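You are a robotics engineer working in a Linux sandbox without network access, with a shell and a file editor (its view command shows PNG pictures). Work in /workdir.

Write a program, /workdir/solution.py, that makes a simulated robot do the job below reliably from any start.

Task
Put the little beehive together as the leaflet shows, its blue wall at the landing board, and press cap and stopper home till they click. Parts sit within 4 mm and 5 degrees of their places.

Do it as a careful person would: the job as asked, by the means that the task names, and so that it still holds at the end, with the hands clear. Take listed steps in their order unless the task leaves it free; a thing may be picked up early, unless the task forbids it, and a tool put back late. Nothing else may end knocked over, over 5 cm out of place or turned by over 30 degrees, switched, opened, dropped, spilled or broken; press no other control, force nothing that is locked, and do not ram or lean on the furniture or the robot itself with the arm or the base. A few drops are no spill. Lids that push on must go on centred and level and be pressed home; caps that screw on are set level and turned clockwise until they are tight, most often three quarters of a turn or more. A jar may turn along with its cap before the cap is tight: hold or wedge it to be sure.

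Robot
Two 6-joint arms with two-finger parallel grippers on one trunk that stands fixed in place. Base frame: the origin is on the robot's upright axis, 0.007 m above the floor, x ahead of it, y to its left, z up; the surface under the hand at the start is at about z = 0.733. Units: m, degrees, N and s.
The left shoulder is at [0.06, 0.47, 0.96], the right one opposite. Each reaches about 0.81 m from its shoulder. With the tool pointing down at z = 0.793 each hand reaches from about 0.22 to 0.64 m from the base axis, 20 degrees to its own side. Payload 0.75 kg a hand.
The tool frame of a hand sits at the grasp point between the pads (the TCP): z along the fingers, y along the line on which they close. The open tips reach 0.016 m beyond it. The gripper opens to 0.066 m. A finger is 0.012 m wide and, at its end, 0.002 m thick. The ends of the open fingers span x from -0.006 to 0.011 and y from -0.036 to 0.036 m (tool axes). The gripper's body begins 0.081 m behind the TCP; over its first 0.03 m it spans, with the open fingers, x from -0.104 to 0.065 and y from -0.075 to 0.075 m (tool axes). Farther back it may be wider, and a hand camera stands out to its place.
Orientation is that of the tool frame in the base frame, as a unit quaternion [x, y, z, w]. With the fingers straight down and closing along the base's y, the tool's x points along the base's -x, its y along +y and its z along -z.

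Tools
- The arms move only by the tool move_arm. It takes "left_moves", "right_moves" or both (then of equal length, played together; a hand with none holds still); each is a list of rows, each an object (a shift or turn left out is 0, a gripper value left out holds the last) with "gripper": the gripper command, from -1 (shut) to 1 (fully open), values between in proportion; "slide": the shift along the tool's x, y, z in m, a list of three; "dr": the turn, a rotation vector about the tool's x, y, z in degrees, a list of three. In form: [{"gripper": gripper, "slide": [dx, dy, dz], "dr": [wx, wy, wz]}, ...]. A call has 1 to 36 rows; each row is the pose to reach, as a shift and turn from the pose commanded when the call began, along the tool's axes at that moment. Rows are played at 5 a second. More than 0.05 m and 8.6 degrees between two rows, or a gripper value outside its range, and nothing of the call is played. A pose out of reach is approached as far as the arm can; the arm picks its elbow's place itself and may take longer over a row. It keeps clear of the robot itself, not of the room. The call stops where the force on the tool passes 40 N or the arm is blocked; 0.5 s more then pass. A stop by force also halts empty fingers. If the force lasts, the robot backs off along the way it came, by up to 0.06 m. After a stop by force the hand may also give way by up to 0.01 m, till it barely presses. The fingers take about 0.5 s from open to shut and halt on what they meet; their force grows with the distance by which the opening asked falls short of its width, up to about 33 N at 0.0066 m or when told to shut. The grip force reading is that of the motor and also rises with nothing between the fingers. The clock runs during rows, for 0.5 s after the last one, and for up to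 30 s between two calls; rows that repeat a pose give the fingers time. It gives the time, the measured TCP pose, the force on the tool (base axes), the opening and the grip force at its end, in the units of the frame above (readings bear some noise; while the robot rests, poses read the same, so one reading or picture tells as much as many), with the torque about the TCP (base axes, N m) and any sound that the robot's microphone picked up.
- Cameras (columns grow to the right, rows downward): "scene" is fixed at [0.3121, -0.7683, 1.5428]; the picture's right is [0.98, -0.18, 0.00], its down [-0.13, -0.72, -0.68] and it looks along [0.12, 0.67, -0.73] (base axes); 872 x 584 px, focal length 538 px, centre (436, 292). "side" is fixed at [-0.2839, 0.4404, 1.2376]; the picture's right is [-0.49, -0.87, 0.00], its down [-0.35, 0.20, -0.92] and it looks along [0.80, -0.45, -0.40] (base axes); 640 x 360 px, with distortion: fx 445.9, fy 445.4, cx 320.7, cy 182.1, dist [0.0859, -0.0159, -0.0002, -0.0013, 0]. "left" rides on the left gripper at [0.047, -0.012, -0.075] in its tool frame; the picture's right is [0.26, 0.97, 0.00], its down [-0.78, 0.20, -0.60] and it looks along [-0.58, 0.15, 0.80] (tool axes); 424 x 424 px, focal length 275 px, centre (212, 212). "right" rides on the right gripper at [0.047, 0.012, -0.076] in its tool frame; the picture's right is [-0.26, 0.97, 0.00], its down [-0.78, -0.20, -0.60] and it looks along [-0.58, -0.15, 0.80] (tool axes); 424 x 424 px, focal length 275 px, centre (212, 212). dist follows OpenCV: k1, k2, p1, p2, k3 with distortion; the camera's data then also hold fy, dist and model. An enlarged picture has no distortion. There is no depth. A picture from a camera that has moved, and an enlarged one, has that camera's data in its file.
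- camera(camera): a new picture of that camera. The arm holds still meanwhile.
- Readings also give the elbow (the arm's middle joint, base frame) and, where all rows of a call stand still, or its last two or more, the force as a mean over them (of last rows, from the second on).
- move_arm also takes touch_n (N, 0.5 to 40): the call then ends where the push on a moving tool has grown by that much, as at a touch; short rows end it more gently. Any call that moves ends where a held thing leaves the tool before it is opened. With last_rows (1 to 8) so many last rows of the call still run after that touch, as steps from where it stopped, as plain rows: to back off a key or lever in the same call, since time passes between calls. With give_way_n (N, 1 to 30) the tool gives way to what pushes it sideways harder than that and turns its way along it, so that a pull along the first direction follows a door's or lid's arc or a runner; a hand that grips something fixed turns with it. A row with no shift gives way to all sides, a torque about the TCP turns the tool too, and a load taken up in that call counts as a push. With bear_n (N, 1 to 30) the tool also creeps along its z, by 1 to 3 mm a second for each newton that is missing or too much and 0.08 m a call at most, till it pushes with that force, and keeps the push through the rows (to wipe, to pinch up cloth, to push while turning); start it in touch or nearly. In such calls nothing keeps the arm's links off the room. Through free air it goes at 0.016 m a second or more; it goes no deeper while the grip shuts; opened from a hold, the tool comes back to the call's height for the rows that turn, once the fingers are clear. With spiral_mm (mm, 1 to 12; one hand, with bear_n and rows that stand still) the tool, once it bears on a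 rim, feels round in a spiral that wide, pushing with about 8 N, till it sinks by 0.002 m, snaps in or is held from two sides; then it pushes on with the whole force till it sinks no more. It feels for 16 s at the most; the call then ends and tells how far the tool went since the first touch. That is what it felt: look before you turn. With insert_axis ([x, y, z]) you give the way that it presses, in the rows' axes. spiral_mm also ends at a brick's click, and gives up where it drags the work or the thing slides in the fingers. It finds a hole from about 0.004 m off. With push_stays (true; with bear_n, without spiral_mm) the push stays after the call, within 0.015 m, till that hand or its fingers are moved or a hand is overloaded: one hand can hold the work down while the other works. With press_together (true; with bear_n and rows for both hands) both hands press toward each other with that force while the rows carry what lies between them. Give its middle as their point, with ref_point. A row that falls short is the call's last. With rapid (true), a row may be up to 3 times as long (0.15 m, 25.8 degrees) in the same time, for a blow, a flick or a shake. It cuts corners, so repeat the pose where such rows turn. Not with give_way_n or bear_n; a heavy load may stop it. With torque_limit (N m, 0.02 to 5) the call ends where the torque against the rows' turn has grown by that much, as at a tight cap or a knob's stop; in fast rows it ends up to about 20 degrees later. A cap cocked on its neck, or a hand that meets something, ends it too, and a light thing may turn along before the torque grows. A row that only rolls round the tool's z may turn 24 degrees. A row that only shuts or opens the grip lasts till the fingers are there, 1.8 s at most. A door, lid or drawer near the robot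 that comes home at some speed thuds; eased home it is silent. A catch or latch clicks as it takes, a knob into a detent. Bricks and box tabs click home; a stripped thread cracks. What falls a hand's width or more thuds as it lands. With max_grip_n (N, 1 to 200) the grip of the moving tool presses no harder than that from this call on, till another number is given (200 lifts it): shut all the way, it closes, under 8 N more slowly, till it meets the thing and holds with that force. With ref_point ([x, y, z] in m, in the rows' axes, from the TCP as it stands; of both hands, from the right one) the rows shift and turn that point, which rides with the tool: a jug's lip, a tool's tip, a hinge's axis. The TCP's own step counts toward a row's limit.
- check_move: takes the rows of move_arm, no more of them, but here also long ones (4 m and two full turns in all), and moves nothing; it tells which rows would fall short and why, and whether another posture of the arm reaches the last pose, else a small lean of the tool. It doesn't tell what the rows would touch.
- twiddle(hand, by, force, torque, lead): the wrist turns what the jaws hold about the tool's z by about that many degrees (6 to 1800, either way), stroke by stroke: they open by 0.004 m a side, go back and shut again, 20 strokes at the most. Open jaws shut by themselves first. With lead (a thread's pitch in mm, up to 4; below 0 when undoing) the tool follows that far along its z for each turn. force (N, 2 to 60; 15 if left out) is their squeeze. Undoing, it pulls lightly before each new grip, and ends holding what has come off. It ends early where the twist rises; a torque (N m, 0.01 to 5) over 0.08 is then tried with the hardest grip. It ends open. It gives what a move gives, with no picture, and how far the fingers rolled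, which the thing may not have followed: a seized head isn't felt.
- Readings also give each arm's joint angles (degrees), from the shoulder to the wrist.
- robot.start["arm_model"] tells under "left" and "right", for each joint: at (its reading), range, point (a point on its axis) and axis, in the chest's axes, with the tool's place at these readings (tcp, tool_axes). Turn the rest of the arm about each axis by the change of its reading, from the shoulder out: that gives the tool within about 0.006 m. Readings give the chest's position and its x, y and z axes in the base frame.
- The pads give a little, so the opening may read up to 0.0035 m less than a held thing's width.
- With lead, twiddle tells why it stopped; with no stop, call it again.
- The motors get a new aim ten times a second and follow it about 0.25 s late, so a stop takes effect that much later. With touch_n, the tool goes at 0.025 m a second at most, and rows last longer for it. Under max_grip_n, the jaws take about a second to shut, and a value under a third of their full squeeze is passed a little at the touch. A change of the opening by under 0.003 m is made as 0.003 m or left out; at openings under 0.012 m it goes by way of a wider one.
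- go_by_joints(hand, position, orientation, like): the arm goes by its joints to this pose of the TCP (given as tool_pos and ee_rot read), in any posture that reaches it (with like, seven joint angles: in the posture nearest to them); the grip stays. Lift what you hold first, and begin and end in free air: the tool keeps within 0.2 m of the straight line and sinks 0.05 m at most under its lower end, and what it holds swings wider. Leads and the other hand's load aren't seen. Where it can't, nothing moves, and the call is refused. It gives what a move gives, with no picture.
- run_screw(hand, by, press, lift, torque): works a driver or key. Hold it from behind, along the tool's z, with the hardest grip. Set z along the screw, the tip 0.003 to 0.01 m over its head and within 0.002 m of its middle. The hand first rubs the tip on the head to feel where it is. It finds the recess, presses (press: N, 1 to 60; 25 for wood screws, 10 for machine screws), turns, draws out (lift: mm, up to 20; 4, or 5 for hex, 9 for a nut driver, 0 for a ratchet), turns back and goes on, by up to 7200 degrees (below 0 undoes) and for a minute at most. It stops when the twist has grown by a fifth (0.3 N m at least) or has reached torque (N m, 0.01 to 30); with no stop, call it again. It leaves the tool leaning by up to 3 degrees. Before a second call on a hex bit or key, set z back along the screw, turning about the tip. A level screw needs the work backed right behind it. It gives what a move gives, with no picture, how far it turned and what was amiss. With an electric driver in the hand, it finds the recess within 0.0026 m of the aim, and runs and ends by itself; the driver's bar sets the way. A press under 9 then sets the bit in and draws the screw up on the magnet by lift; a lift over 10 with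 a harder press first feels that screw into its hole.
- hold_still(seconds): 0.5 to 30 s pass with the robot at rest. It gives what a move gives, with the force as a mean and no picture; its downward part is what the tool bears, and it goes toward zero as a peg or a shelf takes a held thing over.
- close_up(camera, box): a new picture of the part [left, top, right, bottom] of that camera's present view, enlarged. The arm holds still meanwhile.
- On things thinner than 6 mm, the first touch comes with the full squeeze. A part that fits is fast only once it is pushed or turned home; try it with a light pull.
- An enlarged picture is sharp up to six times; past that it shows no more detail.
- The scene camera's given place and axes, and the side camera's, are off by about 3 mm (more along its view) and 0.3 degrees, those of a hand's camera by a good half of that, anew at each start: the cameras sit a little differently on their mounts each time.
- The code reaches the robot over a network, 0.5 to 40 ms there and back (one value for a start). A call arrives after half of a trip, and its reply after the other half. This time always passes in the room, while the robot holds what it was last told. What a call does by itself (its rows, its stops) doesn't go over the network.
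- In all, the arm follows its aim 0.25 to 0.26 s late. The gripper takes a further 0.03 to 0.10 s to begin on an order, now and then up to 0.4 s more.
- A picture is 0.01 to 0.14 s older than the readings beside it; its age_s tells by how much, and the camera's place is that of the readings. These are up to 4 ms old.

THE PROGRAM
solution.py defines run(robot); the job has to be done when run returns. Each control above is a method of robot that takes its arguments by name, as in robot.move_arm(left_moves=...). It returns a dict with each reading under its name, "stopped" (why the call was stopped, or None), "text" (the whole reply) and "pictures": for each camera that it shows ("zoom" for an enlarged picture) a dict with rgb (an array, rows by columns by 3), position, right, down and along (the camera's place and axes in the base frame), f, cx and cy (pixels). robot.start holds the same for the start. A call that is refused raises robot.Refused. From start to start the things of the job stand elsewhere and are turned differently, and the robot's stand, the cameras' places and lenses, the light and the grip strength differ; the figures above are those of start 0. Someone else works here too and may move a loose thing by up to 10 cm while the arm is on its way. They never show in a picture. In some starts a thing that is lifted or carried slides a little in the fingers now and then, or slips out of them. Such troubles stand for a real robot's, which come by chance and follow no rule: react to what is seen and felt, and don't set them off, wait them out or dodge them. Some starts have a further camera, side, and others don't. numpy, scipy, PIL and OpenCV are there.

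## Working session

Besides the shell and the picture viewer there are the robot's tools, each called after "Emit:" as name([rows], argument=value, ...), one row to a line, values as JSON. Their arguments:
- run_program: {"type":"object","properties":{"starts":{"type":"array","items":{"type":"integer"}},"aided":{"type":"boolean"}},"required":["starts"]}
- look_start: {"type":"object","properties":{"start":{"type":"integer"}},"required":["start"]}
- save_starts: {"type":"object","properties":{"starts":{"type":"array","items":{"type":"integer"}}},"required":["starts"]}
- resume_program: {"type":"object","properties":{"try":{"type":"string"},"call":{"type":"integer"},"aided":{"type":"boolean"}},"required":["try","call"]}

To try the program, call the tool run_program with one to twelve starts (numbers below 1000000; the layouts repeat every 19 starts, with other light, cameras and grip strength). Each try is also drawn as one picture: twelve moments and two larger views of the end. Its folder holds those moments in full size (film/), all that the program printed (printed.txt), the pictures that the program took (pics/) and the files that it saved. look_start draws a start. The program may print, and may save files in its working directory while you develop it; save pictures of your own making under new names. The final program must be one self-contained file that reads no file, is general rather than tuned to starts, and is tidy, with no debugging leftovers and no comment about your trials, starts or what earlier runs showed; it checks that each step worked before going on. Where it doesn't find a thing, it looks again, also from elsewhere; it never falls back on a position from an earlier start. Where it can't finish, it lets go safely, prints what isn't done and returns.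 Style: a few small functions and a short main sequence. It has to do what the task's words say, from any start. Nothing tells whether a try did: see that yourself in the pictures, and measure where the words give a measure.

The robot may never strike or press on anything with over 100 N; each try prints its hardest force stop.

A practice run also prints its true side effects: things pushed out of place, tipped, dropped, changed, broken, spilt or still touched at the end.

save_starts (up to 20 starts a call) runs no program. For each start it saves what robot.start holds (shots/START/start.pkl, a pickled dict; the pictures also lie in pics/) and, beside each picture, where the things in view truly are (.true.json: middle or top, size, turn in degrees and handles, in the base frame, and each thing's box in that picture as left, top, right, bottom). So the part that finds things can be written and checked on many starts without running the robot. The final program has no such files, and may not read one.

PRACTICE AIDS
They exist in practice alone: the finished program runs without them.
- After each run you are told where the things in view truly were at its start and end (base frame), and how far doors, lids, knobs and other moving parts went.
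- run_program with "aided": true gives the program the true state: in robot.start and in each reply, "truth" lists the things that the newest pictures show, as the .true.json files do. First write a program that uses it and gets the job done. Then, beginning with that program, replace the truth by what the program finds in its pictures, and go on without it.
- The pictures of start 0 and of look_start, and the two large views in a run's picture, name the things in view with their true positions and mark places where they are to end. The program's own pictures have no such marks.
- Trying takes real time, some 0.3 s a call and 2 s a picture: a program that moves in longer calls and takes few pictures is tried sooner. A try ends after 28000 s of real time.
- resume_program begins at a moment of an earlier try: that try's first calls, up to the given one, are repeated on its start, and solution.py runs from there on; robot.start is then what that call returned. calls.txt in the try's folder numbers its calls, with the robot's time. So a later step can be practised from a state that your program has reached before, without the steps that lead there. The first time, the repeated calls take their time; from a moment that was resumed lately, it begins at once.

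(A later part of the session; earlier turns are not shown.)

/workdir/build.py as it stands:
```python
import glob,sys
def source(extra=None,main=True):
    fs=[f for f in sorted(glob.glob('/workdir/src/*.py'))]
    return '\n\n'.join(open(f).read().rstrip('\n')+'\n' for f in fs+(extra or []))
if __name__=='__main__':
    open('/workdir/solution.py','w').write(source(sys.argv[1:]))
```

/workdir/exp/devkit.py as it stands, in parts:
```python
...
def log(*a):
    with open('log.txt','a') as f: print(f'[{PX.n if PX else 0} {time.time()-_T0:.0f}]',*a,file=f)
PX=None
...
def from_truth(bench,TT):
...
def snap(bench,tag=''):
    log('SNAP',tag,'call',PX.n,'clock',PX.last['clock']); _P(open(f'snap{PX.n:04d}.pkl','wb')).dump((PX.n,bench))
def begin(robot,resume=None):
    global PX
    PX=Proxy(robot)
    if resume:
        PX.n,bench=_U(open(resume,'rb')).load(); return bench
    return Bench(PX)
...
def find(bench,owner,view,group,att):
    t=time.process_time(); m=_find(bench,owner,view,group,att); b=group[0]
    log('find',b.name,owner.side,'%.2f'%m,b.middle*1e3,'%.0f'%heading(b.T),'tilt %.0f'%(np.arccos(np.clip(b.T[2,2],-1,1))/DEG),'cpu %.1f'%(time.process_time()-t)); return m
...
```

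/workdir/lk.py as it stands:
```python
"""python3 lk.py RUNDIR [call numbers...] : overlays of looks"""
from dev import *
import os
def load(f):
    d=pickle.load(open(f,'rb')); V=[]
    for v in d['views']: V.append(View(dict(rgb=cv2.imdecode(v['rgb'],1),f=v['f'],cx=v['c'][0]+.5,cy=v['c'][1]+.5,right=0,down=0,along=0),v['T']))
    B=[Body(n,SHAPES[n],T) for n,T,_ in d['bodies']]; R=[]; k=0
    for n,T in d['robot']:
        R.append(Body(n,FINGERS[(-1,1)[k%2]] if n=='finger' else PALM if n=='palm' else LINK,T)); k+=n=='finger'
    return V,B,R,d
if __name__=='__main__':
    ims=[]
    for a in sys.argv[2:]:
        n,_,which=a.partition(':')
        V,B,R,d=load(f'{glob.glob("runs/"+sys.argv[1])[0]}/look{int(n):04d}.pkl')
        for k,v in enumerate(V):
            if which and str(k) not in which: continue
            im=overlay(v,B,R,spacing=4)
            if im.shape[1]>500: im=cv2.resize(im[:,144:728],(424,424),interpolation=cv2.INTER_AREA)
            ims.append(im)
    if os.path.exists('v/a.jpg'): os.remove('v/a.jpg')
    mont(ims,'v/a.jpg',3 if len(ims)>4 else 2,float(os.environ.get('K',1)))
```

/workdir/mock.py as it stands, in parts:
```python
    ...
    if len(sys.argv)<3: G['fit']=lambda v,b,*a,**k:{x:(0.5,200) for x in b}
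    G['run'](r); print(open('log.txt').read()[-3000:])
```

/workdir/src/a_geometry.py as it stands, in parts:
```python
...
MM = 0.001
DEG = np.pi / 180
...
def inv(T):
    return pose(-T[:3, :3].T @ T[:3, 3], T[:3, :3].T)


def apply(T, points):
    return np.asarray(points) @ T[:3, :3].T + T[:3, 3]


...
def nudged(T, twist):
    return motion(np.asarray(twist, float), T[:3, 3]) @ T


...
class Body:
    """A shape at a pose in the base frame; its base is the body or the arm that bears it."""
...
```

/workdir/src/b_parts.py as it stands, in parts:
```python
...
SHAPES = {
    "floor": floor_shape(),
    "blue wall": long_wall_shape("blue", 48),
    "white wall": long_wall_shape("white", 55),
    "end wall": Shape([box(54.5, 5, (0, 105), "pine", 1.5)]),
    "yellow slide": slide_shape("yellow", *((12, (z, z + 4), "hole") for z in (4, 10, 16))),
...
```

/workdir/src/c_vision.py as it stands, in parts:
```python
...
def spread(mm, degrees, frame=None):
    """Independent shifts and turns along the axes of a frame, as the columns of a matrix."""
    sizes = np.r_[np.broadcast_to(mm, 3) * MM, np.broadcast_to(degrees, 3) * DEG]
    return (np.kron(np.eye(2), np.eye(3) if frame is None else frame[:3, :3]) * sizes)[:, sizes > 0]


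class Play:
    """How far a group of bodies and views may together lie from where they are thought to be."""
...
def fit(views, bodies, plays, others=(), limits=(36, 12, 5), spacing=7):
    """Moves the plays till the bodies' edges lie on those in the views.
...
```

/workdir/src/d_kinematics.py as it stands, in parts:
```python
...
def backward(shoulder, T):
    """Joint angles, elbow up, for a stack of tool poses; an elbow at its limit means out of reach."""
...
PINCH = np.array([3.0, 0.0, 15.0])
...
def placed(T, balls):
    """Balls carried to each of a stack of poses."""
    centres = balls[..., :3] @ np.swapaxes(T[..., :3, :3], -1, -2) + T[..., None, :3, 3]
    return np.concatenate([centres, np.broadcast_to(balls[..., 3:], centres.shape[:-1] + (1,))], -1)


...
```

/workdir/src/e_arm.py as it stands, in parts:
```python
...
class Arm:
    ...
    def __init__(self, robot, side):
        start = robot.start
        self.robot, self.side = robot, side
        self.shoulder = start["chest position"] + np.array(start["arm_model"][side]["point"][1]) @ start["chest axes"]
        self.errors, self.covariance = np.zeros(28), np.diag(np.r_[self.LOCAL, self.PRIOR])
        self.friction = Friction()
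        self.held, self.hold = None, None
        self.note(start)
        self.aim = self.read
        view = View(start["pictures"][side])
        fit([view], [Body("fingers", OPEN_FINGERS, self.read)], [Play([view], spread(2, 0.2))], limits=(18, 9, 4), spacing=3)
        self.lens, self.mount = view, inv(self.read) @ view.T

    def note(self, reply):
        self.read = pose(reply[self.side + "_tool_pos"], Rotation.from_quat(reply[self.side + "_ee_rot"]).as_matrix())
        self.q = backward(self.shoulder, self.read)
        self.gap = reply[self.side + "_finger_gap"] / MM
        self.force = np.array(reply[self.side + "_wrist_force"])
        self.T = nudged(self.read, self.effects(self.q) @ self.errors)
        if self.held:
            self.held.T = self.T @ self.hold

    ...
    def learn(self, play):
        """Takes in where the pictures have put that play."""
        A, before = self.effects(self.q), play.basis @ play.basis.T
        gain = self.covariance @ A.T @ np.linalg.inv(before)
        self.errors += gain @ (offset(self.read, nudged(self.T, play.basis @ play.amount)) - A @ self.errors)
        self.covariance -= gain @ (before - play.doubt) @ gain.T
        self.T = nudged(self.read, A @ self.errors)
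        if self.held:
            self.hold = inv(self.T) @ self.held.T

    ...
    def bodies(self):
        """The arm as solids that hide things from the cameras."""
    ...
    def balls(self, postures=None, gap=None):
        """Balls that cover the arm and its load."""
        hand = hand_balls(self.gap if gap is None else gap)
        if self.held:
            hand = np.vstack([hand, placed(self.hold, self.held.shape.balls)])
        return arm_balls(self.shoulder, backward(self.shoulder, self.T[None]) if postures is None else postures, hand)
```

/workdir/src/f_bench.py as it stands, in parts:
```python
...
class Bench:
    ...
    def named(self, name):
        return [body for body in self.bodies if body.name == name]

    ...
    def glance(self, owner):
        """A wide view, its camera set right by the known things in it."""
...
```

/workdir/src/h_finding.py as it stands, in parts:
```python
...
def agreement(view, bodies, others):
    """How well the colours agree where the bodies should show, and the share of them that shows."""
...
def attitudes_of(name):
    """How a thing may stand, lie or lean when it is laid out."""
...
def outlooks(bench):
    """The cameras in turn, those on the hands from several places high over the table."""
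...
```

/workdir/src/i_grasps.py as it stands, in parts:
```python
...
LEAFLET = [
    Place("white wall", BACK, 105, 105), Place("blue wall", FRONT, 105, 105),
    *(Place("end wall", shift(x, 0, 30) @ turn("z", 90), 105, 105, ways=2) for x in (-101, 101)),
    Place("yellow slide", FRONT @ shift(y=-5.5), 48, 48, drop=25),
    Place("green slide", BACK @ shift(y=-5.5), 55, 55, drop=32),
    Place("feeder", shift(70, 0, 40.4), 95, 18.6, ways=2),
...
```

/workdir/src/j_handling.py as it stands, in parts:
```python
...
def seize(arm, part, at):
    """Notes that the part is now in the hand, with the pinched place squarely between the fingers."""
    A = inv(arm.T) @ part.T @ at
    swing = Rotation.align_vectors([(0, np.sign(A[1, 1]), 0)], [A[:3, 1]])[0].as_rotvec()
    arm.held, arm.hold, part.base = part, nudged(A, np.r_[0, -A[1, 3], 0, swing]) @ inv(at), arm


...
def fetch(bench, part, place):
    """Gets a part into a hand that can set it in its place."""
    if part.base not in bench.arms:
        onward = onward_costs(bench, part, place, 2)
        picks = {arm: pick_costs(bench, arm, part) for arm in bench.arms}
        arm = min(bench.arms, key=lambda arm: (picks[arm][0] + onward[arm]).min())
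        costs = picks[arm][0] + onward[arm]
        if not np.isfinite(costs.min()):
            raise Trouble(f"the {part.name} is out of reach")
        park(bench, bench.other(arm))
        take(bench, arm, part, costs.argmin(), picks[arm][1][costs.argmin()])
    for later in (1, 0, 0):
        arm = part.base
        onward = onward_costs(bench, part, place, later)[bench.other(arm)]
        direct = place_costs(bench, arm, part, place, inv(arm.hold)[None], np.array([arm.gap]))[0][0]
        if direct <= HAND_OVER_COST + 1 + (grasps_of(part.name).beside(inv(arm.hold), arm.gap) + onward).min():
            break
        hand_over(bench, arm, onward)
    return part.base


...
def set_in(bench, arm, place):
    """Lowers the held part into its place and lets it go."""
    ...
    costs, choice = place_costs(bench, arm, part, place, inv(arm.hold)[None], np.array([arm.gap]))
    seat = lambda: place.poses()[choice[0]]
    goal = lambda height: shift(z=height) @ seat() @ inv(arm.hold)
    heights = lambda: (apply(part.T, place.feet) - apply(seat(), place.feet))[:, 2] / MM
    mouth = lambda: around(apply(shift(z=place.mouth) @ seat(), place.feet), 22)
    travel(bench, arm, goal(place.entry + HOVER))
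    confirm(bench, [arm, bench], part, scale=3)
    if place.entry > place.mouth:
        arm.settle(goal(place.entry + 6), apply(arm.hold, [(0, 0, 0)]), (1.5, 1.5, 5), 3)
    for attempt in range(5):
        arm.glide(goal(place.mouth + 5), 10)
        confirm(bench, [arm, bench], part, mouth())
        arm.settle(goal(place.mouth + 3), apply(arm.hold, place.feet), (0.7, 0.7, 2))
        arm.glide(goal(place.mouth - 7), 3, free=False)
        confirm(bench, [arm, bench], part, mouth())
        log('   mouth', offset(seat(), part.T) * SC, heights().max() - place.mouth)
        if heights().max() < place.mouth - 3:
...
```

```bash
cd /workdir && python3 - <<'EOF'
s=open('src/e_arm.py').read()
s=s.replace("self.held.T = self.T @ self.hold","self.held.T = self.T @ inv(self.hold)").replace("self.hold = inv(self.T) @ self.held.T","self.hold = inv(self.held.T) @ self.T").replace("placed(self.hold, self.held","placed(inv(self.hold), self.held")
s=s.replace("self.held, self.hold = None, None","self.held, self.hold = None, None  # the part in the hand, and the tool's pose in that part's frame")
open('src/e_arm.py','w').write(s)
s=open('src/j_handling.py').read()
s=s.replace("inv(arm.hold)","@@").replace("apply(arm.hold","apply(inv(arm.hold)").replace("@@","arm.hold")
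s=s.replace("nudged(A, np.r_[0, -A[1, 3], 0, swing]) @ inv(at)","at @ inv(nudged(A, np.r_[0, -A[1, 3], 0, swing]))")
open('src/j_handling.py','w').write(s)
EOF
grep -n "hold" src/j_handling.py
cat >> exp/devkit.py <<'EOF'
def _wrap(name,fmt):
    f=globals()[name]
    def g(*a,**k):
        log(name.upper(),*fmt(*a,**k)); return f(*a,**k)
    globals()[name]=g
def _gd(G): return f'at {apply(G,PINCH*MM)*1e3} z {G[:3,2]} y {G[:3,1]}'
_wrap('pinch',lambda b,arm,part,G,w:(arm.side,part.name,_gd(G),w,'q',backward(arm.shoulder,part.T@G)/DEG))
_wrap('seize',lambda arm,part,at:(arm.side,'gap %.1f'%arm.gap))
_wrap('set_in',lambda b,arm,pl:(arm.side,pl.name,_gd(arm.hold)))
def lay_truth(bench,n):
    from_truth(bench,PX.start['truth'])
    for k,T in pickle.load(open('/workdir/v/lay.pkl','rb'))[n].items(): bench.bodies.append(Body(k,SHAPES[k],T))
EOF
cat > exp/sk.py <<'EOF'
RES=None
ONLY=range(0,4)
def run(robot):
    bench=begin(robot,RES)
    if not RES:
        lay_truth(bench,9)
        for owner in outlooks(bench):
            view=bench.glance(owner)
            if owner is bench:
                fit([view],bench.bodies,[Play([view,bench.lens],spread(4,0.3))],[l for a in bench.arms for l in a.bodies()],(20,8,5))
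                g=[Body('cap',SHAPES['cap'],np.eye(4))]
                if find(bench,owner,view,g,attitudes_of('cap'))>0.14: bench.bodies+=g
        snap(bench,'survey')
    fl=bench.named('floor')[0]
    for i,place in enumerate(LEAFLET):
        place.base=fl
        if i not in ONLY: continue
        part=max([b for b in bench.named(place.name) if b.base is not fl],key=lambda b:b.T[0,3]+(b.base in bench.arms))
        try:
            arm=fetch(bench,part,place); snap(bench,'fetched '+place.name)
            set_in(bench,arm,place); snap(bench,f'done {i} '+place.name)
        except Trouble as e:
            log('TROUBLE',e); snap(bench,'trouble'); break
EOF
cat > mockfix.py <<'EOF'
EOF
python3 - <<'EOF'
s=open('/workdir/mock.py').read()
s=s.replace("    G['run'](r)","""    if 'pinch' in G:
        _p=G['pinch']
        def p(b,arm,part,g,w): r.width[arm.side]=(w-0.7)/1e3; return _p(b,arm,part,g,w)
        G['pinch']=p
    G['run'](r)""")
open('/workdir/mock.py','w').write(s)
EOF
rm mockfix.py; sed -i 's/ONLY=range(0,4)/ONLY=range(0,15)/' exp/sk.py; python3 build.py exp/devkit.py exp/sk.py && python3 mock.py 9 >/dev/null; grep -v -e look -e settle -e glance /tmp/mock9/log.txt | cut -c1-200
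```

```text
11:    """The corners of a box that holds the points with so many millimetres to spare."""
44:    arm.held, arm.hold, part.base = part, at @ inv(nudged(A, np.r_[0, -A[1, 3], 0, swing])), arm
91:        direct = place_costs(bench, arm, part, place, arm.hold[None], np.array([arm.gap]))[0][0]
92:        if direct <= HAND_OVER_COST + 1 + (grasps_of(part.name).beside(arm.hold, arm.gap) + onward).min():
103:    costs, choice = place_costs(bench, arm, part, place, arm.hold[None], np.array([arm.gap]))
105:    goal = lambda height: shift(z=height) @ seat() @ arm.hold
111:        arm.settle(goal(place.entry + 6), apply(inv(arm.hold), [(0, 0, 0)]), (1.5, 1.5, 5), 3)
115:        arm.settle(goal(place.mouth + 3), apply(inv(arm.hold), place.feet), (0.7, 0.7, 2))
[4 0] find cap scene 0.48 [ 294.8 -288.2  744.5] 0 tilt 0 cpu 0.3
[18 0] SNAP survey call 18 clock 27.199999999999996
[18 1] PINCH right white wall at [70. -0. 95.] z [-0.7  0.1 -0.7] y [0.  1.  0.2] 10 q [ 28.1  59.7  44.6  36.6  41.  112.4]
[27 1] SEIZE right gap 9.3
[33 1] PINCH left white wall at [78.  0. 60.] z [-0.9  0.   0.5] y [0. 1. 0.] 10 q [-39.7  22.4  88.9 -57.   69.8 -77.9]
[43 2] SEIZE left gap 9.3
[47 2] PINCH right white wall at [ 0.  0. 95.] z [ 0.3  0.  -1. ] y [ 0. -1.  0.] 10 q [  95.1   52.7   61.2  -81.3  100.3 -118.5]
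[58 2] SEIZE right gap 9.3
[61 2] SNAP fetched white wall call 61 clock 86.1
[61 2] SET_IN right white wall at [ 0.   0.  94.8] z [ 0.3  0.  -1. ] y [-0. -1. -0.]
[75 3]    mouth [-0.1  0.2 98.   0.   0.   0. ] -7.007328031222968
[76 3]    down [-0.1 -0.2 -2.5 -0.   0.1 -0. ]
[81 3]    SEATED white wall [0. 0. 0.] [0. 0. 0.]
[81 3] SNAP done 0 white wall call 81 clock 109.7
[81 3] PINCH right blue wall at [35.  0. 95.] z [-0.7  0.1 -0.7] y [ 0.  -1.  -0.1] 10 q [ 33.4  61.   40.8  34.   43.2 -57.5]
[91 3] SEIZE right gap 9.3
[95 3] SNAP fetched blue wall call 95 clock 123.50000000000001
[95 3] SET_IN right blue wall at [35. -0. 95.] z [-0.7 -0.  -0.7] y [-0. -1. -0.]
[107 4]    mouth [ 0. -0. 98. -0. -0. -0.] -7.002312170922309
[108 4]    down [-0.  0. -2. -0. -0.  0.]
[113 4]    SEATED blue wall [0. 0. 0.] [0. 0. 0.]
[113 4] SNAP done 1 blue wall call 113 clock 134.50000000000003
[113 4] PINCH right end wall at [ 0.  0. 90.] z [-0.7  0.1 -0.7] y [ 0.  -1.  -0.1] 10 q [ 39.1  62.5  38.8  29.6  40.7 -50. ]
[122 4] SEIZE right gap 9.3
[126 5] SNAP fetched end wall call 126 clock 142.40000000000003
[126 5] SET_IN right end wall at [-0.  0. 90.] z [-0.7  0.  -0.7] y [ 0. -1.  0.]
[139 5]    mouth [-0.  0. 98.  0. -0.  0.] -6.9996849798921374
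[140 5]    down [ 0.1 -0.1 -2.   0.  -0.  -0. ]
[145 5]    SEATED end wall [0. 0. 0.] [0. 0. 0.]
[145 5] SNAP done 2 end wall call 145 clock 157.50000000000006
[145 5] PINCH right end wall at [ 0.  0. 90.] z [-0.7  0.  -0.7] y [ 0. -1. -0.] 10 q [ 41.5  57.5  48.6  34.4  38.  -50.1]
[154 6] SEIZE right gap 9.3
[158 6] SNAP fetched end wall call 158 clock 169.00000000000006
[158 6] SET_IN right end wall at [-0.  0. 90.] z [-0.7  0.  -0.7] y [ 0. -1. -0.]
[170 6]    mouth [-0.  0. 98. -0.  0.  0.] -7.015573990873179
[171 6]    down [-0.  0. -2. -0.  0.  0.]
[176 6]    SEATED end wall [0. 0. 0.] [0. 0. 0.]
[176 6] SNAP done 3 end wall call 176 clock 182.80000000000007
[176 7] PINCH right yellow slide at [ 0.  -5.5 68. ] z [-0.  -1.  -0.3] y [-1.  0.  0.] 44 q [ 41.3  31.4 105.9   1.3  40.9 -25.6]
[185 7] SEIZE right gap 43.3
[190 8] PINCH left yellow slide at [-15.   -1.5  27. ] z [1. 0. 0.] y [0. 1. 0.] 3 q [-62.9  -3.7  98.4  17.   34.8  80. ]
[200 8] SEIZE left gap 2.3
[204 8] PINCH right yellow slide at [  0.  -12.5  72. ] z [ 0.   0.3 -1. ] y [-1.  0.  0.] 15 q [52.2 21.6 61.  35.9 66.1 22.9]
[214 8] SEIZE right gap 14.3
[217 8] SNAP fetched yellow slide call 217 clock 226.90000000000012
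[217 8] SET_IN right yellow slide at [ -0.  -12.5  72. ] z [ 0.   0.3 -1. ] y [-1.  0. -0.]
[230 8]    mouth [-0.  0. 41. -0. -0.  0.] -6.99998042545176
[231 8]    down [-0.  0. 23. -0. -0.  0.]
[236 8]    SEATED yellow slide [0. 0. 0.] [0. 0. 0.]
[236 8] SNAP done 4 yellow slide call 236 clock 236.60000000000014
[236 9] PINCH right green slide at [ 0.  -5.5 68. ] z [-0.  -0.9 -0.5] y [ 1.  0. -0.] 44 q [  9.3  27.6 116.9  17.9  47.8  37.7]
[245 9] SEIZE right gap 43.3
[250 10] PINCH left green slide at [15.  -1.5 27. ] z [-1.   0.  -0.3] y [0. 1. 0.] 3 q [-78.1  29.1  68.5  22.7  48.8  67.3]
[260 10] SEIZE left gap 2.3
[265 10] PINCH right green slide at [-0.  -5.5 68. ] z [-0.  -0.3 -1. ] y [ 1.  0. -0.] 44 q [55.3 25.1 54.7 -1.6 51.4 46.1]
[275 10] SEIZE right gap 43.3
[278 10] SNAP fetched green slide call 278 clock 291.40000000000003
[278 10] SET_IN right green slide at [ 0.  -5.5 68. ] z [-0.  -0.3 -1. ] y [1. 0. 0.]
[291 10]    mouth [-0.  0. 48.  0.  0.  0.] -7.003898618911997
[292 10]    down [-0.  0. 30.  0.  0.  0.]
[297 10]    SEATED green slide [0. 0. 0.] [0. 0. 0.]
[297 10] SNAP done 5 green slide call 297 clock 301.50000000000006
[298 11] PINCH left feeder at [ 0. 17. 78.] z [-0.  -0.9 -0.5] y [ 1.  0. -0.] 24 q [ -37.8   52.7   71.6   79.    46.9 -110.4]
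[307 11] SEIZE left gap 23.3
[312 11] PINCH right feeder at [  0. -17.  78.] z [ 0.  0. -1.] y [1. 0. 0.] 24 q [ 44.4   9.3  73.2  14.6  93.6 105.8]
[322 12] SEIZE right gap 23.3
[325 12] SNAP fetched feeder call 325 clock 334.70000000000005
[325 12] SET_IN right feeder at [ -0. -17.  78.] z [-0. -0. -1.] y [ 1. -0. -0.]
[339 12]    mouth [-0.   0.  11.6  0.   0.  -0. ] -6.998924711883177
[340 12]    down [-0.  0. -2.  0.  0. -0.]
[345 12]    SEATED feeder [0. 0. 0.] [0. 0. 0.]
[345 12] SNAP done 6 feeder call 345 clock 345.7
[345 13] PINCH right slab at [ 0.   0.  67.5] z [ 0.  0. -1.] y [-1.  0.  0.] 15.2 q [54.1 48.4 58.8 -0.  72.8 65.1]
[354 13] SEIZE right gap 14.5
[358 14] SNAP fetched slab call 358 clock 353.79999999999995
[358 14] SET_IN right slab at [ 0.   0.  67.5] z [-0. -0. -1.] y [-1.  0. -0.]
[370 14]    mouth [ 0.  0. 75.  0.  0. -0.] -7.037803955161337
[371 14]    down [-0.  0. 16.  0.  0. -0.]
[376 14]    SEATED slab [0. 0. 0.] [0. 0. 0.]
[376 14] SNAP done 7 slab call 376 clock 365.2
[377 15] PINCH left frame at [  0. -40.  77.] z [ 0.   0.7 -0.7] y [-1.  0.  0.] 19.0 q [ -53.2   16.   133.   100.2   28.9 -134.3]
[386 15] SEIZE left gap 18.3
[391 15] PINCH right frame at [-0.  0. 77.] z [-0.  -0.3 -1. ] y [-1.  0.  0.] 19.0 q [44.  18.9 90.2 44.8 59.7 78.5]
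[401 15] SEIZE right gap 18.3
[404 15] SNAP fetched frame call 404 clock 397.3999999999999
[404 15] SET_IN right frame at [-0. -0. 77.] z [-0.  -0.3 -1. ] y [-1.  0. -0.]
[418 16]    mouth [-0.2 -0.2 10.7 -0.1  0.1  0. ] -7.873009657456683
[419 16]    down [-0.2 -0.2 -2.9 -0.1  0.1  0. ]
[424 16]    SEATED frame [0. 0. 0.] [0. 0. 0.]
[424 16] SNAP done 8 frame call 424 clock 415.5999999999999
[425 16] PINCH left frame at [  0. -40.  77.] z [ 0.   0.9 -0.5] y [-1.  0.  0.] 19.0 q [ -63.7   25.4  130.8  112.    48.  -154.5]
[434 16] SEIZE left gap 18.3
[439 16] PINCH right frame at [ 0.  0. 77.] z [ 0.  0. -1.] y [-1.  0.  0.] 19.0 q [44.9 22.6 84.  40.  67.8 91.1]
[449 16] SEIZE right gap 18.3
[452 16] SNAP fetched frame call 452 clock 451.9999999999999
[452 16] SET_IN right frame at [ 0.  0. 77.] z [-0.  0. -1.] y [-1.  0. -0.]
[466 17]    mouth [-0.   0.  11.6  0.  -0.  -0. ] -6.997960810167621
[467 17]    down [-0.  0. -2.  0. -0. -0.]
[472 17]    SEATED frame [0. 0. 0.] [0. 0. 0.]
[472 17] SNAP done 9 frame call 472 clock 463.79999999999984
[473 17] PINCH left frame at [  0. -40.  77.] z [ 0.   0.7 -0.7] y [-1.  0.  0.] 19.0 q [ -63.7   23.5  118.5   80.2   34.8 -121. ]
[482 17] SEIZE left gap 18.3
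[487 17] PINCH right frame at [-0.  0. 77.] z [-0.  -0.3 -1. ] y [-1.  0.  0.] 19.0 q [44.  18.9 90.2 44.8 59.7 78.5]
[497 17] SEIZE right gap 18.3
[500 18] SNAP fetched frame call 500 clock 495.7999999999997
[500 18] SET_IN right frame at [-0. -0. 77.] z [-0.  -0.3 -1. ] y [-1. -0. -0.]
[515 18]    mouth [ 0.   0.  11.6  0.  -0.  -0. ] -6.996740940009623
[516 18]    down [ 0.  0. -2.  0. -0. -0.]
[521 18]    SEATED frame [0. 0. 0.] [0. 0. 0.]
[521 18] SNAP done 10 frame call 521 clock 515.0999999999997
[521 18] PINCH right frame at [-0.  0. 77.] z [-0.1  0.5 -0.9] y [-1.   0.   0.1] 19.0 q [ 66.8  62.   35.8 -29.7  72.9  85.7]
[531 18] SEIZE right gap 18.3
[535 19] SNAP fetched frame call 535 clock 527.8999999999997
[535 19] SET_IN right frame at [ 0.  0. 77.] z [ 0.   0.5 -0.9] y [-1.  0.  0.]
[548 19]    mouth [ 0.  -0.  11.6 -0.  -0.  -0. ] -7.002315910053898
[549 19]    down [ 0. -0. -2. -0. -0. -0.]
[554 19]    SEATED frame [0. 0. 0.] [0. 0. 0.]
[554 19] SNAP done 11 frame call 554 clock 539.9999999999997
[554 19] PINCH right crown board at [19.9  0.  12. ] z [ 0.  0. -1.] y [-1.  0.  0.] 13.4 q [  1.7  10.5 148.1  -0.   21.3  13.7]
[563 19] SEIZE right gap 12.7
[567 19] SNAP fetched crown board call 567 clock 549.0999999999997
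[567 19] SET_IN right crown board at [19.9 -0.  12. ] z [ 0. -0. -1.] y [-1.  0. -0.]
[579 20]    mouth [ 0. -0.  3. -0. -0.  0.] -6.999768898308325
[580 20]    down [ 0. -0. -2. -0. -0.  0.]
[585 20]    SEATED crown board [0. 0. 0.] [0. 0. 0.]
[585 20] SNAP done 12 crown board call 585 clock 558.6999999999997
[585 20] PINCH right cage at [ 0.  0. 57.] z [ 0.  0. -1.] y [-1.  0.  0.] 26.2 q [ 58.1  18.4 117.9   0.   43.7 -37.9]
[594 20] SEIZE right gap 25.5
[598 21] SNAP fetched cage call 598 clock 568.5999999999997
[598 21] SET_IN right cage at [-0. -0. 57.] z [-0. -0. -1.] y [-1.  0.  0.]
[612 21]    mouth [ 0. -0. 45. -0. -0.  0.] -6.999987592309978
[613 21]    down [ 0. -0. -2. -0. -0.  0.]
[618 21]    SEATED cage [0. 0. 0.] [0. 0. 0.]
[618 21] SNAP done 13 cage call 618 clock 584.1999999999997
[618 21] PINCH right stopper at [ 0.  0. 11.] z [-0.3  0.  -1. ] y [0. 1. 0.] 25 q [ 36.8  19.1 134.5  14.2  39.4  24.9]
[627 21] SEIZE right gap 24.3
[631 22] SNAP fetched stopper call 631 clock 593.6999999999997
[631 22] SET_IN right stopper at [-0.  0. 11.] z [-0.3  0.  -1. ] y [ 0.  1. -0.]
[643 22]    mouth [-0.  0. -2.  0. -0.  0.] -7.006699358210184
[644 22]    down [-0.  0. -2.  0. -0.  0.]
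[649 22]    SEATED stopper [0. 0. 0.] [0. 0. 0.]
[649 22] SNAP done 14 stopper call 649 clock 603.4999999999997
```

Emit:
run_program(starts=[9], aided=true)

```text
start 9: the program ran to its end; ended at 129 s after 94 calls; force stops 0; side effects: none; picture: runs/016_start9/film.png
truly, at the start (base frame, m): hive floor middle [0.52, -0.213, 0.805], turned -109.0 degrees; blue front wall middle [0.621, 0.023, 0.796], turned -109.0 degrees; white back wall middle [0.669, 0.007, 0.796], turned -109.0 degrees; end wall middle [0.578, 0.038, 0.796], turned -109.0 degrees; end wall middle [0.538, 0.052, 0.796], turned -109.0 degrees; yellow entrance slide middle [0.381, -0.17, 0.74], turned -24.0 degrees; green vent slide middle [0.353, -0.349, 0.74], turned 48.0 degrees; comb frame middle [0.423, 0.198, 0.786], turned -101.0 degrees; comb frame middle [0.415, 0.155, 0.786], turned -101.0 degrees; comb frame middle [0.406, 0.112, 0.786], turned -101.0 degrees; comb frame middle [0.398, 0.069, 0.786], turned -101.0 degrees; black feeder middle [0.665, 0.212, 0.78], turned 108.0 degrees; sugar slab middle [0.38, -0.023, 0.781], turned -101.0 degrees; crown board middle [0.284, -0.443, 0.749], turned -102.0 degrees; queen cage middle [0.25, -0.168, 0.772], turned 6.0 degrees; hive roof middle [0.501, -0.495, 0.771], turned -100.0 degrees
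truly, at the end (base frame, m): hive floor middle [0.577, -0.243, 0.805], turned -109.0 degrees; blue front wall middle [0.621, 0.022, 0.796], turned -109.0 degrees; white back wall middle [0.575, -0.225, 0.777], turned 46.0 degrees; end wall middle [0.578, 0.037, 0.796], turned -109.0 degrees; end wall middle [0.538, 0.051, 0.796], turned -109.0 degrees; yellow entrance slide middle [0.381, -0.17, 0.74], turned -24.0 degrees; green vent slide middle [0.353, -0.349, 0.74], turned 48.0 degrees; comb frame middle [0.423, 0.198, 0.786], turned -101.0 degrees; comb frame middle [0.415, 0.155, 0.786], turned -101.0 degrees; comb frame middle [0.406, 0.112, 0.786], turned -101.0 degrees; comb frame middle [0.398, 0.069, 0.786], turned -101.0 degrees; black feeder middle [0.665, 0.212, 0.78], turned 108.0 degrees; sugar slab middle [0.38, -0.023, 0.781], turned -101.0 degrees; crown board middle [0.284, -0.443, 0.749], turned -102.0 degrees; queen cage middle [0.25, -0.168, 0.772], turned 6.0 degrees; hive roof middle [0.501, -0.495, 0.771], turned -100.0 degrees
```

```bash
cd /workdir && ./lg '016*' | cut -c1-220
```

```text
[3 4] glance scene 
[4 5] find cap scene 0.54 [287. -288.6 744.5] -90 tilt 0 cpu 0.2
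[6 6] glance right [-5. 2. 0.1 2.6 2.5 1.1]
[8 8] glance right [3.8 -1. -0.6 -0.3 0.7 0.1]
[10 11] glance right [0.3 -4. 1.9 0.4 -0.2 0.]
[13 15] glance left [4. 2.2 1.4 1.8 -1.5 -0.2]
[15 16] glance left [-3.1 -1.6 0.2 0. -0.5 0.1]
[17 19] glance left [-2. -2.3 -1.2 0.5 0.2 0.1]
[18 21] SNAP survey call 18 clock 28.9
[18 21] PINCH right white wall at [70. -0. 95.] z [-0.7 0.1 -0.7] y [0. 1. 0.2] 10 q [28.1 59.7 44.6 36.6 41. 112.4]
[22 26] look white wall 0.42/532 moved [-0.8 -0.4 -0.5 -0.1 0.2 -0.2] right [1.7 -1.1 1.7 0.1 -0.1 0.2] all 0.37 cpu 0.4
[25 28] look white wall 0.42/355 moved [-0.1 0.4 -0. -0.1 0.1 0.1] right [0.3 0. 0. -0. 0.1 0.] all 0.35 cpu 0.2
[25 28] settle right 0 calls miss 0.38 [1. 0.4 -2.5 -0.4 -0.2 0.3]
[28 30] settle right 2 calls miss 1.82 [-2. -0.6 1.7 0.1 0.4 -0.]
[29 31] SEIZE right gap 10.8
[33 34] look white wall 0.45/384 moved [-3.3 -0.2 -1.3 -0.1 1.6 0.3] right [-0.2 -0.2 -0.4 0.1 0.1 0.] all 0.41 cpu 0.4
[35 44] PINCH left white wall at [78. 0. 60.] z [-0.9 0. 0.5] y [0. 1. 0.] 10 q [-39.8 22.5 89.3 -57. 69.2 -76.1]
[40 50] look white wall 0.44/562 moved [-4.2 -3. -3.3 -2. 2.3 1.4] left [-0.3 0.9 -0.9 0.3 0.1 -0.] right [1.1 -0.4 -0.1 -0.3 -0.1 0.] all 0.40 cpu 0.4
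[43 51] look white wall 0.31/265 moved [0.1 -1.2 -1.7 -0.8 0. -0.2] left [0.3 -0. 0. 0.2 0.1 0.] all 0.38 cpu 0.2
[43 51] settle left 0 calls miss 0.68 [-1.1 -2.7 -4.1 -0.9 0.1 -0.5]
[46 53] settle left 2 calls miss 1.22 [-0.9 -1. 1.3 0.1 -0. 0.1]
[47 54] SEIZE left gap 9.3
[51 63] PINCH right white wall at [0. 0. 95.] z [0.3 0. -1.] y [0. -1. 0.] 10 q [95.3 52.5 61.5 -80.8 100. -117.9]
[57 72] look white wall 0.36/606 moved [2.4 1.1 0.7 0.1 -0.4 0.6] left [-0. -0. 0. 0.1 0. 0.] right [-0.7 0.3 -1. -0.2 0. -0.1] all 0.33 cpu 0.5
[60 74] look white wall 0.40/517 moved [-0.1 -0.1 -0.2 0. 0.1 -0.2] right [0.1 0.1 -0.3 0. -0. 0.] all 0.32 cpu 0.3
[61 75] settle right 1 calls miss 0.32 [0.2 -0.3 2.3 0.4 0. -0.1]
[64 77] settle right 2 calls miss 1.49 [0.6 -1.4 -1.7 -0.2 0. 0.1]
[65 77] SEIZE right gap 9.3
[68 83] SNAP fetched white wall call 68 clock 98.8
[68 83] SET_IN right white wall at [1.6 0. 96.3] z [0.3 0. -1.] y [0. -1. 0.]
[74 98] look white wall 0.43/485 moved [0.5 0.2 0. 0.2 -0.3 0.2] right [0.2 -0.1 0.4 0.2 -0. 0.1] all 0.28 cpu 0.4
[78 100] look white wall 0.44/496 moved [-0.2 -0.2 0.2 -0. 0.1 -0.1] right [-0. -0.2 0.3 -0. 0. -0.] all 0.24 cpu 0.4
[84 104] settle right 6 calls miss 2.81 [1.7 0.3 -0.1 0.3 0. 0.]
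[88 107] look white wall 0.48/490 moved [0.4 0.3 0.2 0.2 -0.1 -0.1] right [0.1 0.1 0.1 0.1 -0.1 -0.] all 0.26 cpu 0.4
[88 107] mouth [-3. -0.6 95.3 -0.3 0.5 -0.1] -9.03298065416871
[89 109] down [-3.2 -0.1 -0.7 -0.1 0.3 0.3]
[94 113] look white wall 0.02/641 moved [0. 0. -0.2 0.1 0.1 -0.1] right [-0.1 0.1 -0.1 0.1 -0.1 -0.] all 0.07 cpu 0.5
[94 113] TROUBLE the white wall is not where it was
[94 113] SNAP trouble call 94 clock 129.3
```

View /workdir/runs/016_start9/film.png

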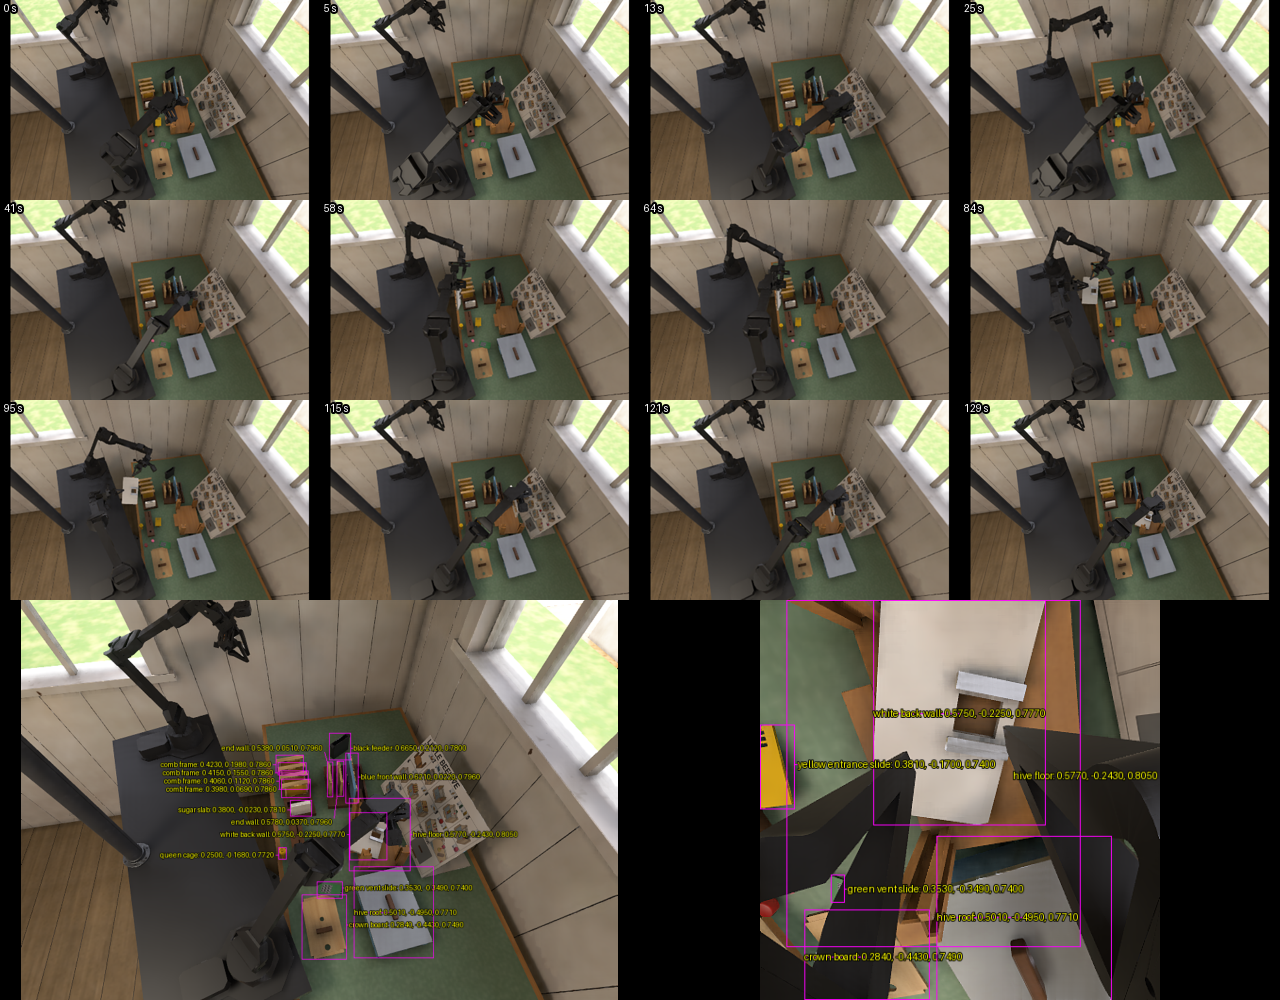

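```bash
cd /workdir && python3 - <<'EOF'
import pickle,glob
for f in sorted(glob.glob('runs/016_start9/look*.pkl'))[:12]:
    d=pickle.load(open(f,'rb')); print(f[-8:-4],[t['centre'] for t in d['truth'] or [] if 'floor' in t['name']])
EOF
head -30 runs/016_start9/calls.txt | cut -c1-100; python3 lk.py '016*' 40 57 78
```

```text
0003 [[0.52, -0.213, 0.805]]
0006 [[0.52, -0.213, 0.805]]
0008 [[0.52, -0.213, 0.805]]
0010 [[0.52, -0.213, 0.805]]
0013 [[0.52, -0.213, 0.805]]
0015 [[0.52, -0.213, 0.805]]
0017 [[0.52, -0.213, 0.805]]
0022 [[0.577, -0.243, 0.805]]
0025 [[0.577, -0.243, 0.805]]
0033 [[0.577, -0.243, 0.805]]
0040 [[0.577, -0.243, 0.805]]
0043 [[0.577, -0.243, 0.805]]
1 3.0 s move_arm
2 5.3 s move_arm
3 5.3 s camera
4 5.6 s close_up
5 7.5 s move_arm
6 7.5 s camera
7 9.4 s move_arm
8 9.4 s camera
9 13.3 s move_arm
10 13.3 s camera
11 17.2 s move_arm
12 19.1 s move_arm
13 19.1 s camera
14 21.2 s move_arm
15 21.2 s camera
16 25.0 s move_arm
17 25.0 s camera
18 28.9 s move_arm
19 35.5 s move_arm
20 35.5 s camera
21 35.5 s close_up
22 35.6 s close_up
23 36.9 s move_arm
24 36.9 s camera
25 36.9 s close_up
26 38.2 s move_arm
27 38.9 s move_arm
28 39.8 s move_arm
29 40.9 s move_arm
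30 42.4 s move_arm
```

View /workdir/v/a.jpg

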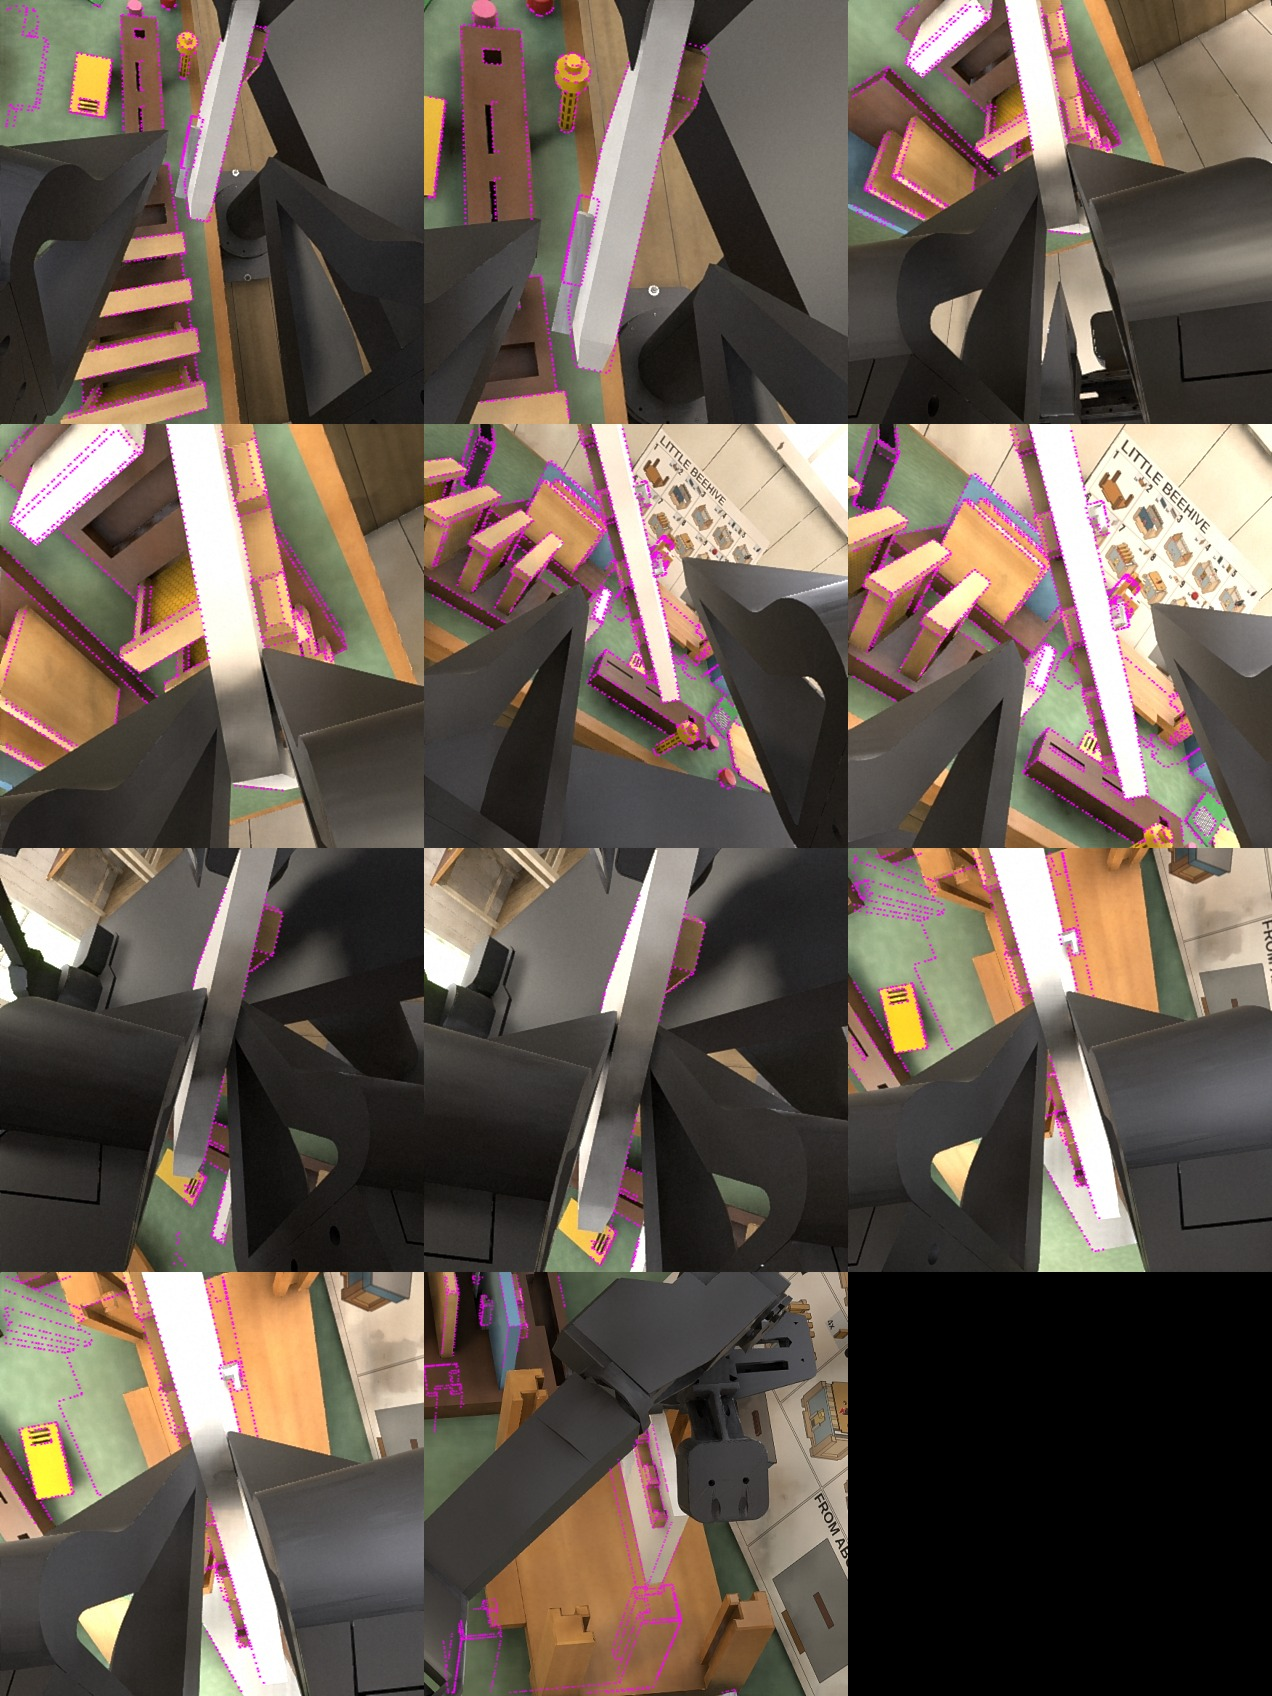

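```bash
cd /workdir && cat > t4.py <<'EOF'
from lk import *
for f in sorted(glob.glob(glob.glob('runs/'+sys.argv[1])[0]+'/look*.pkl'))[:int(sys.argv[2])]:
    V,B,R,d=load(f)
    sup=fit(V,B,[Play(V,spread(0.01,0))],R,(5,))
    ag=lambda b:[agreement(v,[b],R+[o for o in B if o is not b]) for v in V]
    o=[]
    for b in B:
        if sup[b][1]>=12 and (sup[b][0]<0.3 or b.name=='floor'):
            a=np.array(ag(b)); o.append(f'{b.name[:7]} {sup[b][0]:.2f}/{sup[b][1]} c{(a[:,0]*a[:,1]).sum()/(a[:,1].sum()+1e-6):.2f}')
    print(f[-8:-4],' | '.join(o))
EOF
python3 t4.py '016*' 17
```

```text
0003 floor 0.26/177 c0.86 | white w 0.12/22 c0.47 | end wal 0.24/13 c0.43 | green s 0.12/31 c0.80 | feeder 0.10/54 c0.85 | crown b 0.29/72 c0.91 | roof 0.18/128 c0.92 | holder 0.14/19 c0.85
0006 floor 0.36/385 c0.97 | yellow  0.21/41 c0.92 | holder 0.29/68 c0.96
0008 floor 0.33/357 c0.87 | end wal 0.25/28 c0.63 | yellow  0.17/49 c0.92
0010 floor 0.42/305 c0.98 | blue wa 0.24/62 c0.79 | white w 0.26/60 c0.87 | yellow  0.20/25 c0.88 | frame 0.24/30 c0.88 | slab 0.14/30 c1.00 | crown b 0.14/19 c0.29
0013 end wal 0.28/33 c0.73 | wall ra 0.29/36 c0.79 | frame r 0.28/62 c0.76
0015 
0017 floor 0.37/244 c0.92
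0022 floor 0.02/319 c0.88
0025 floor 0.04/144 c0.62
0033 floor 0.04/98 c0.51
0040 floor 0.00/53 c0.00 | slab 0.19/172 c0.99
0043 floor 0.00/52 c0.00
0057 floor 0.04/245 c0.36 | blue wa 0.28/56 c0.88 | yellow  0.28/64 c0.78
0060 floor 0.02/189 c0.35 | blue wa 0.26/79 c0.90 | yellow  0.13/34 c0.65 | frame 0.29/79 c0.74 | crown b 0.28/24 c0.90 | holder 0.29/143 c0.61
0074 floor 0.02/633 c0.48
0078 floor 0.02/860 c0.51
0088 floor 0.02/809 c0.53
```

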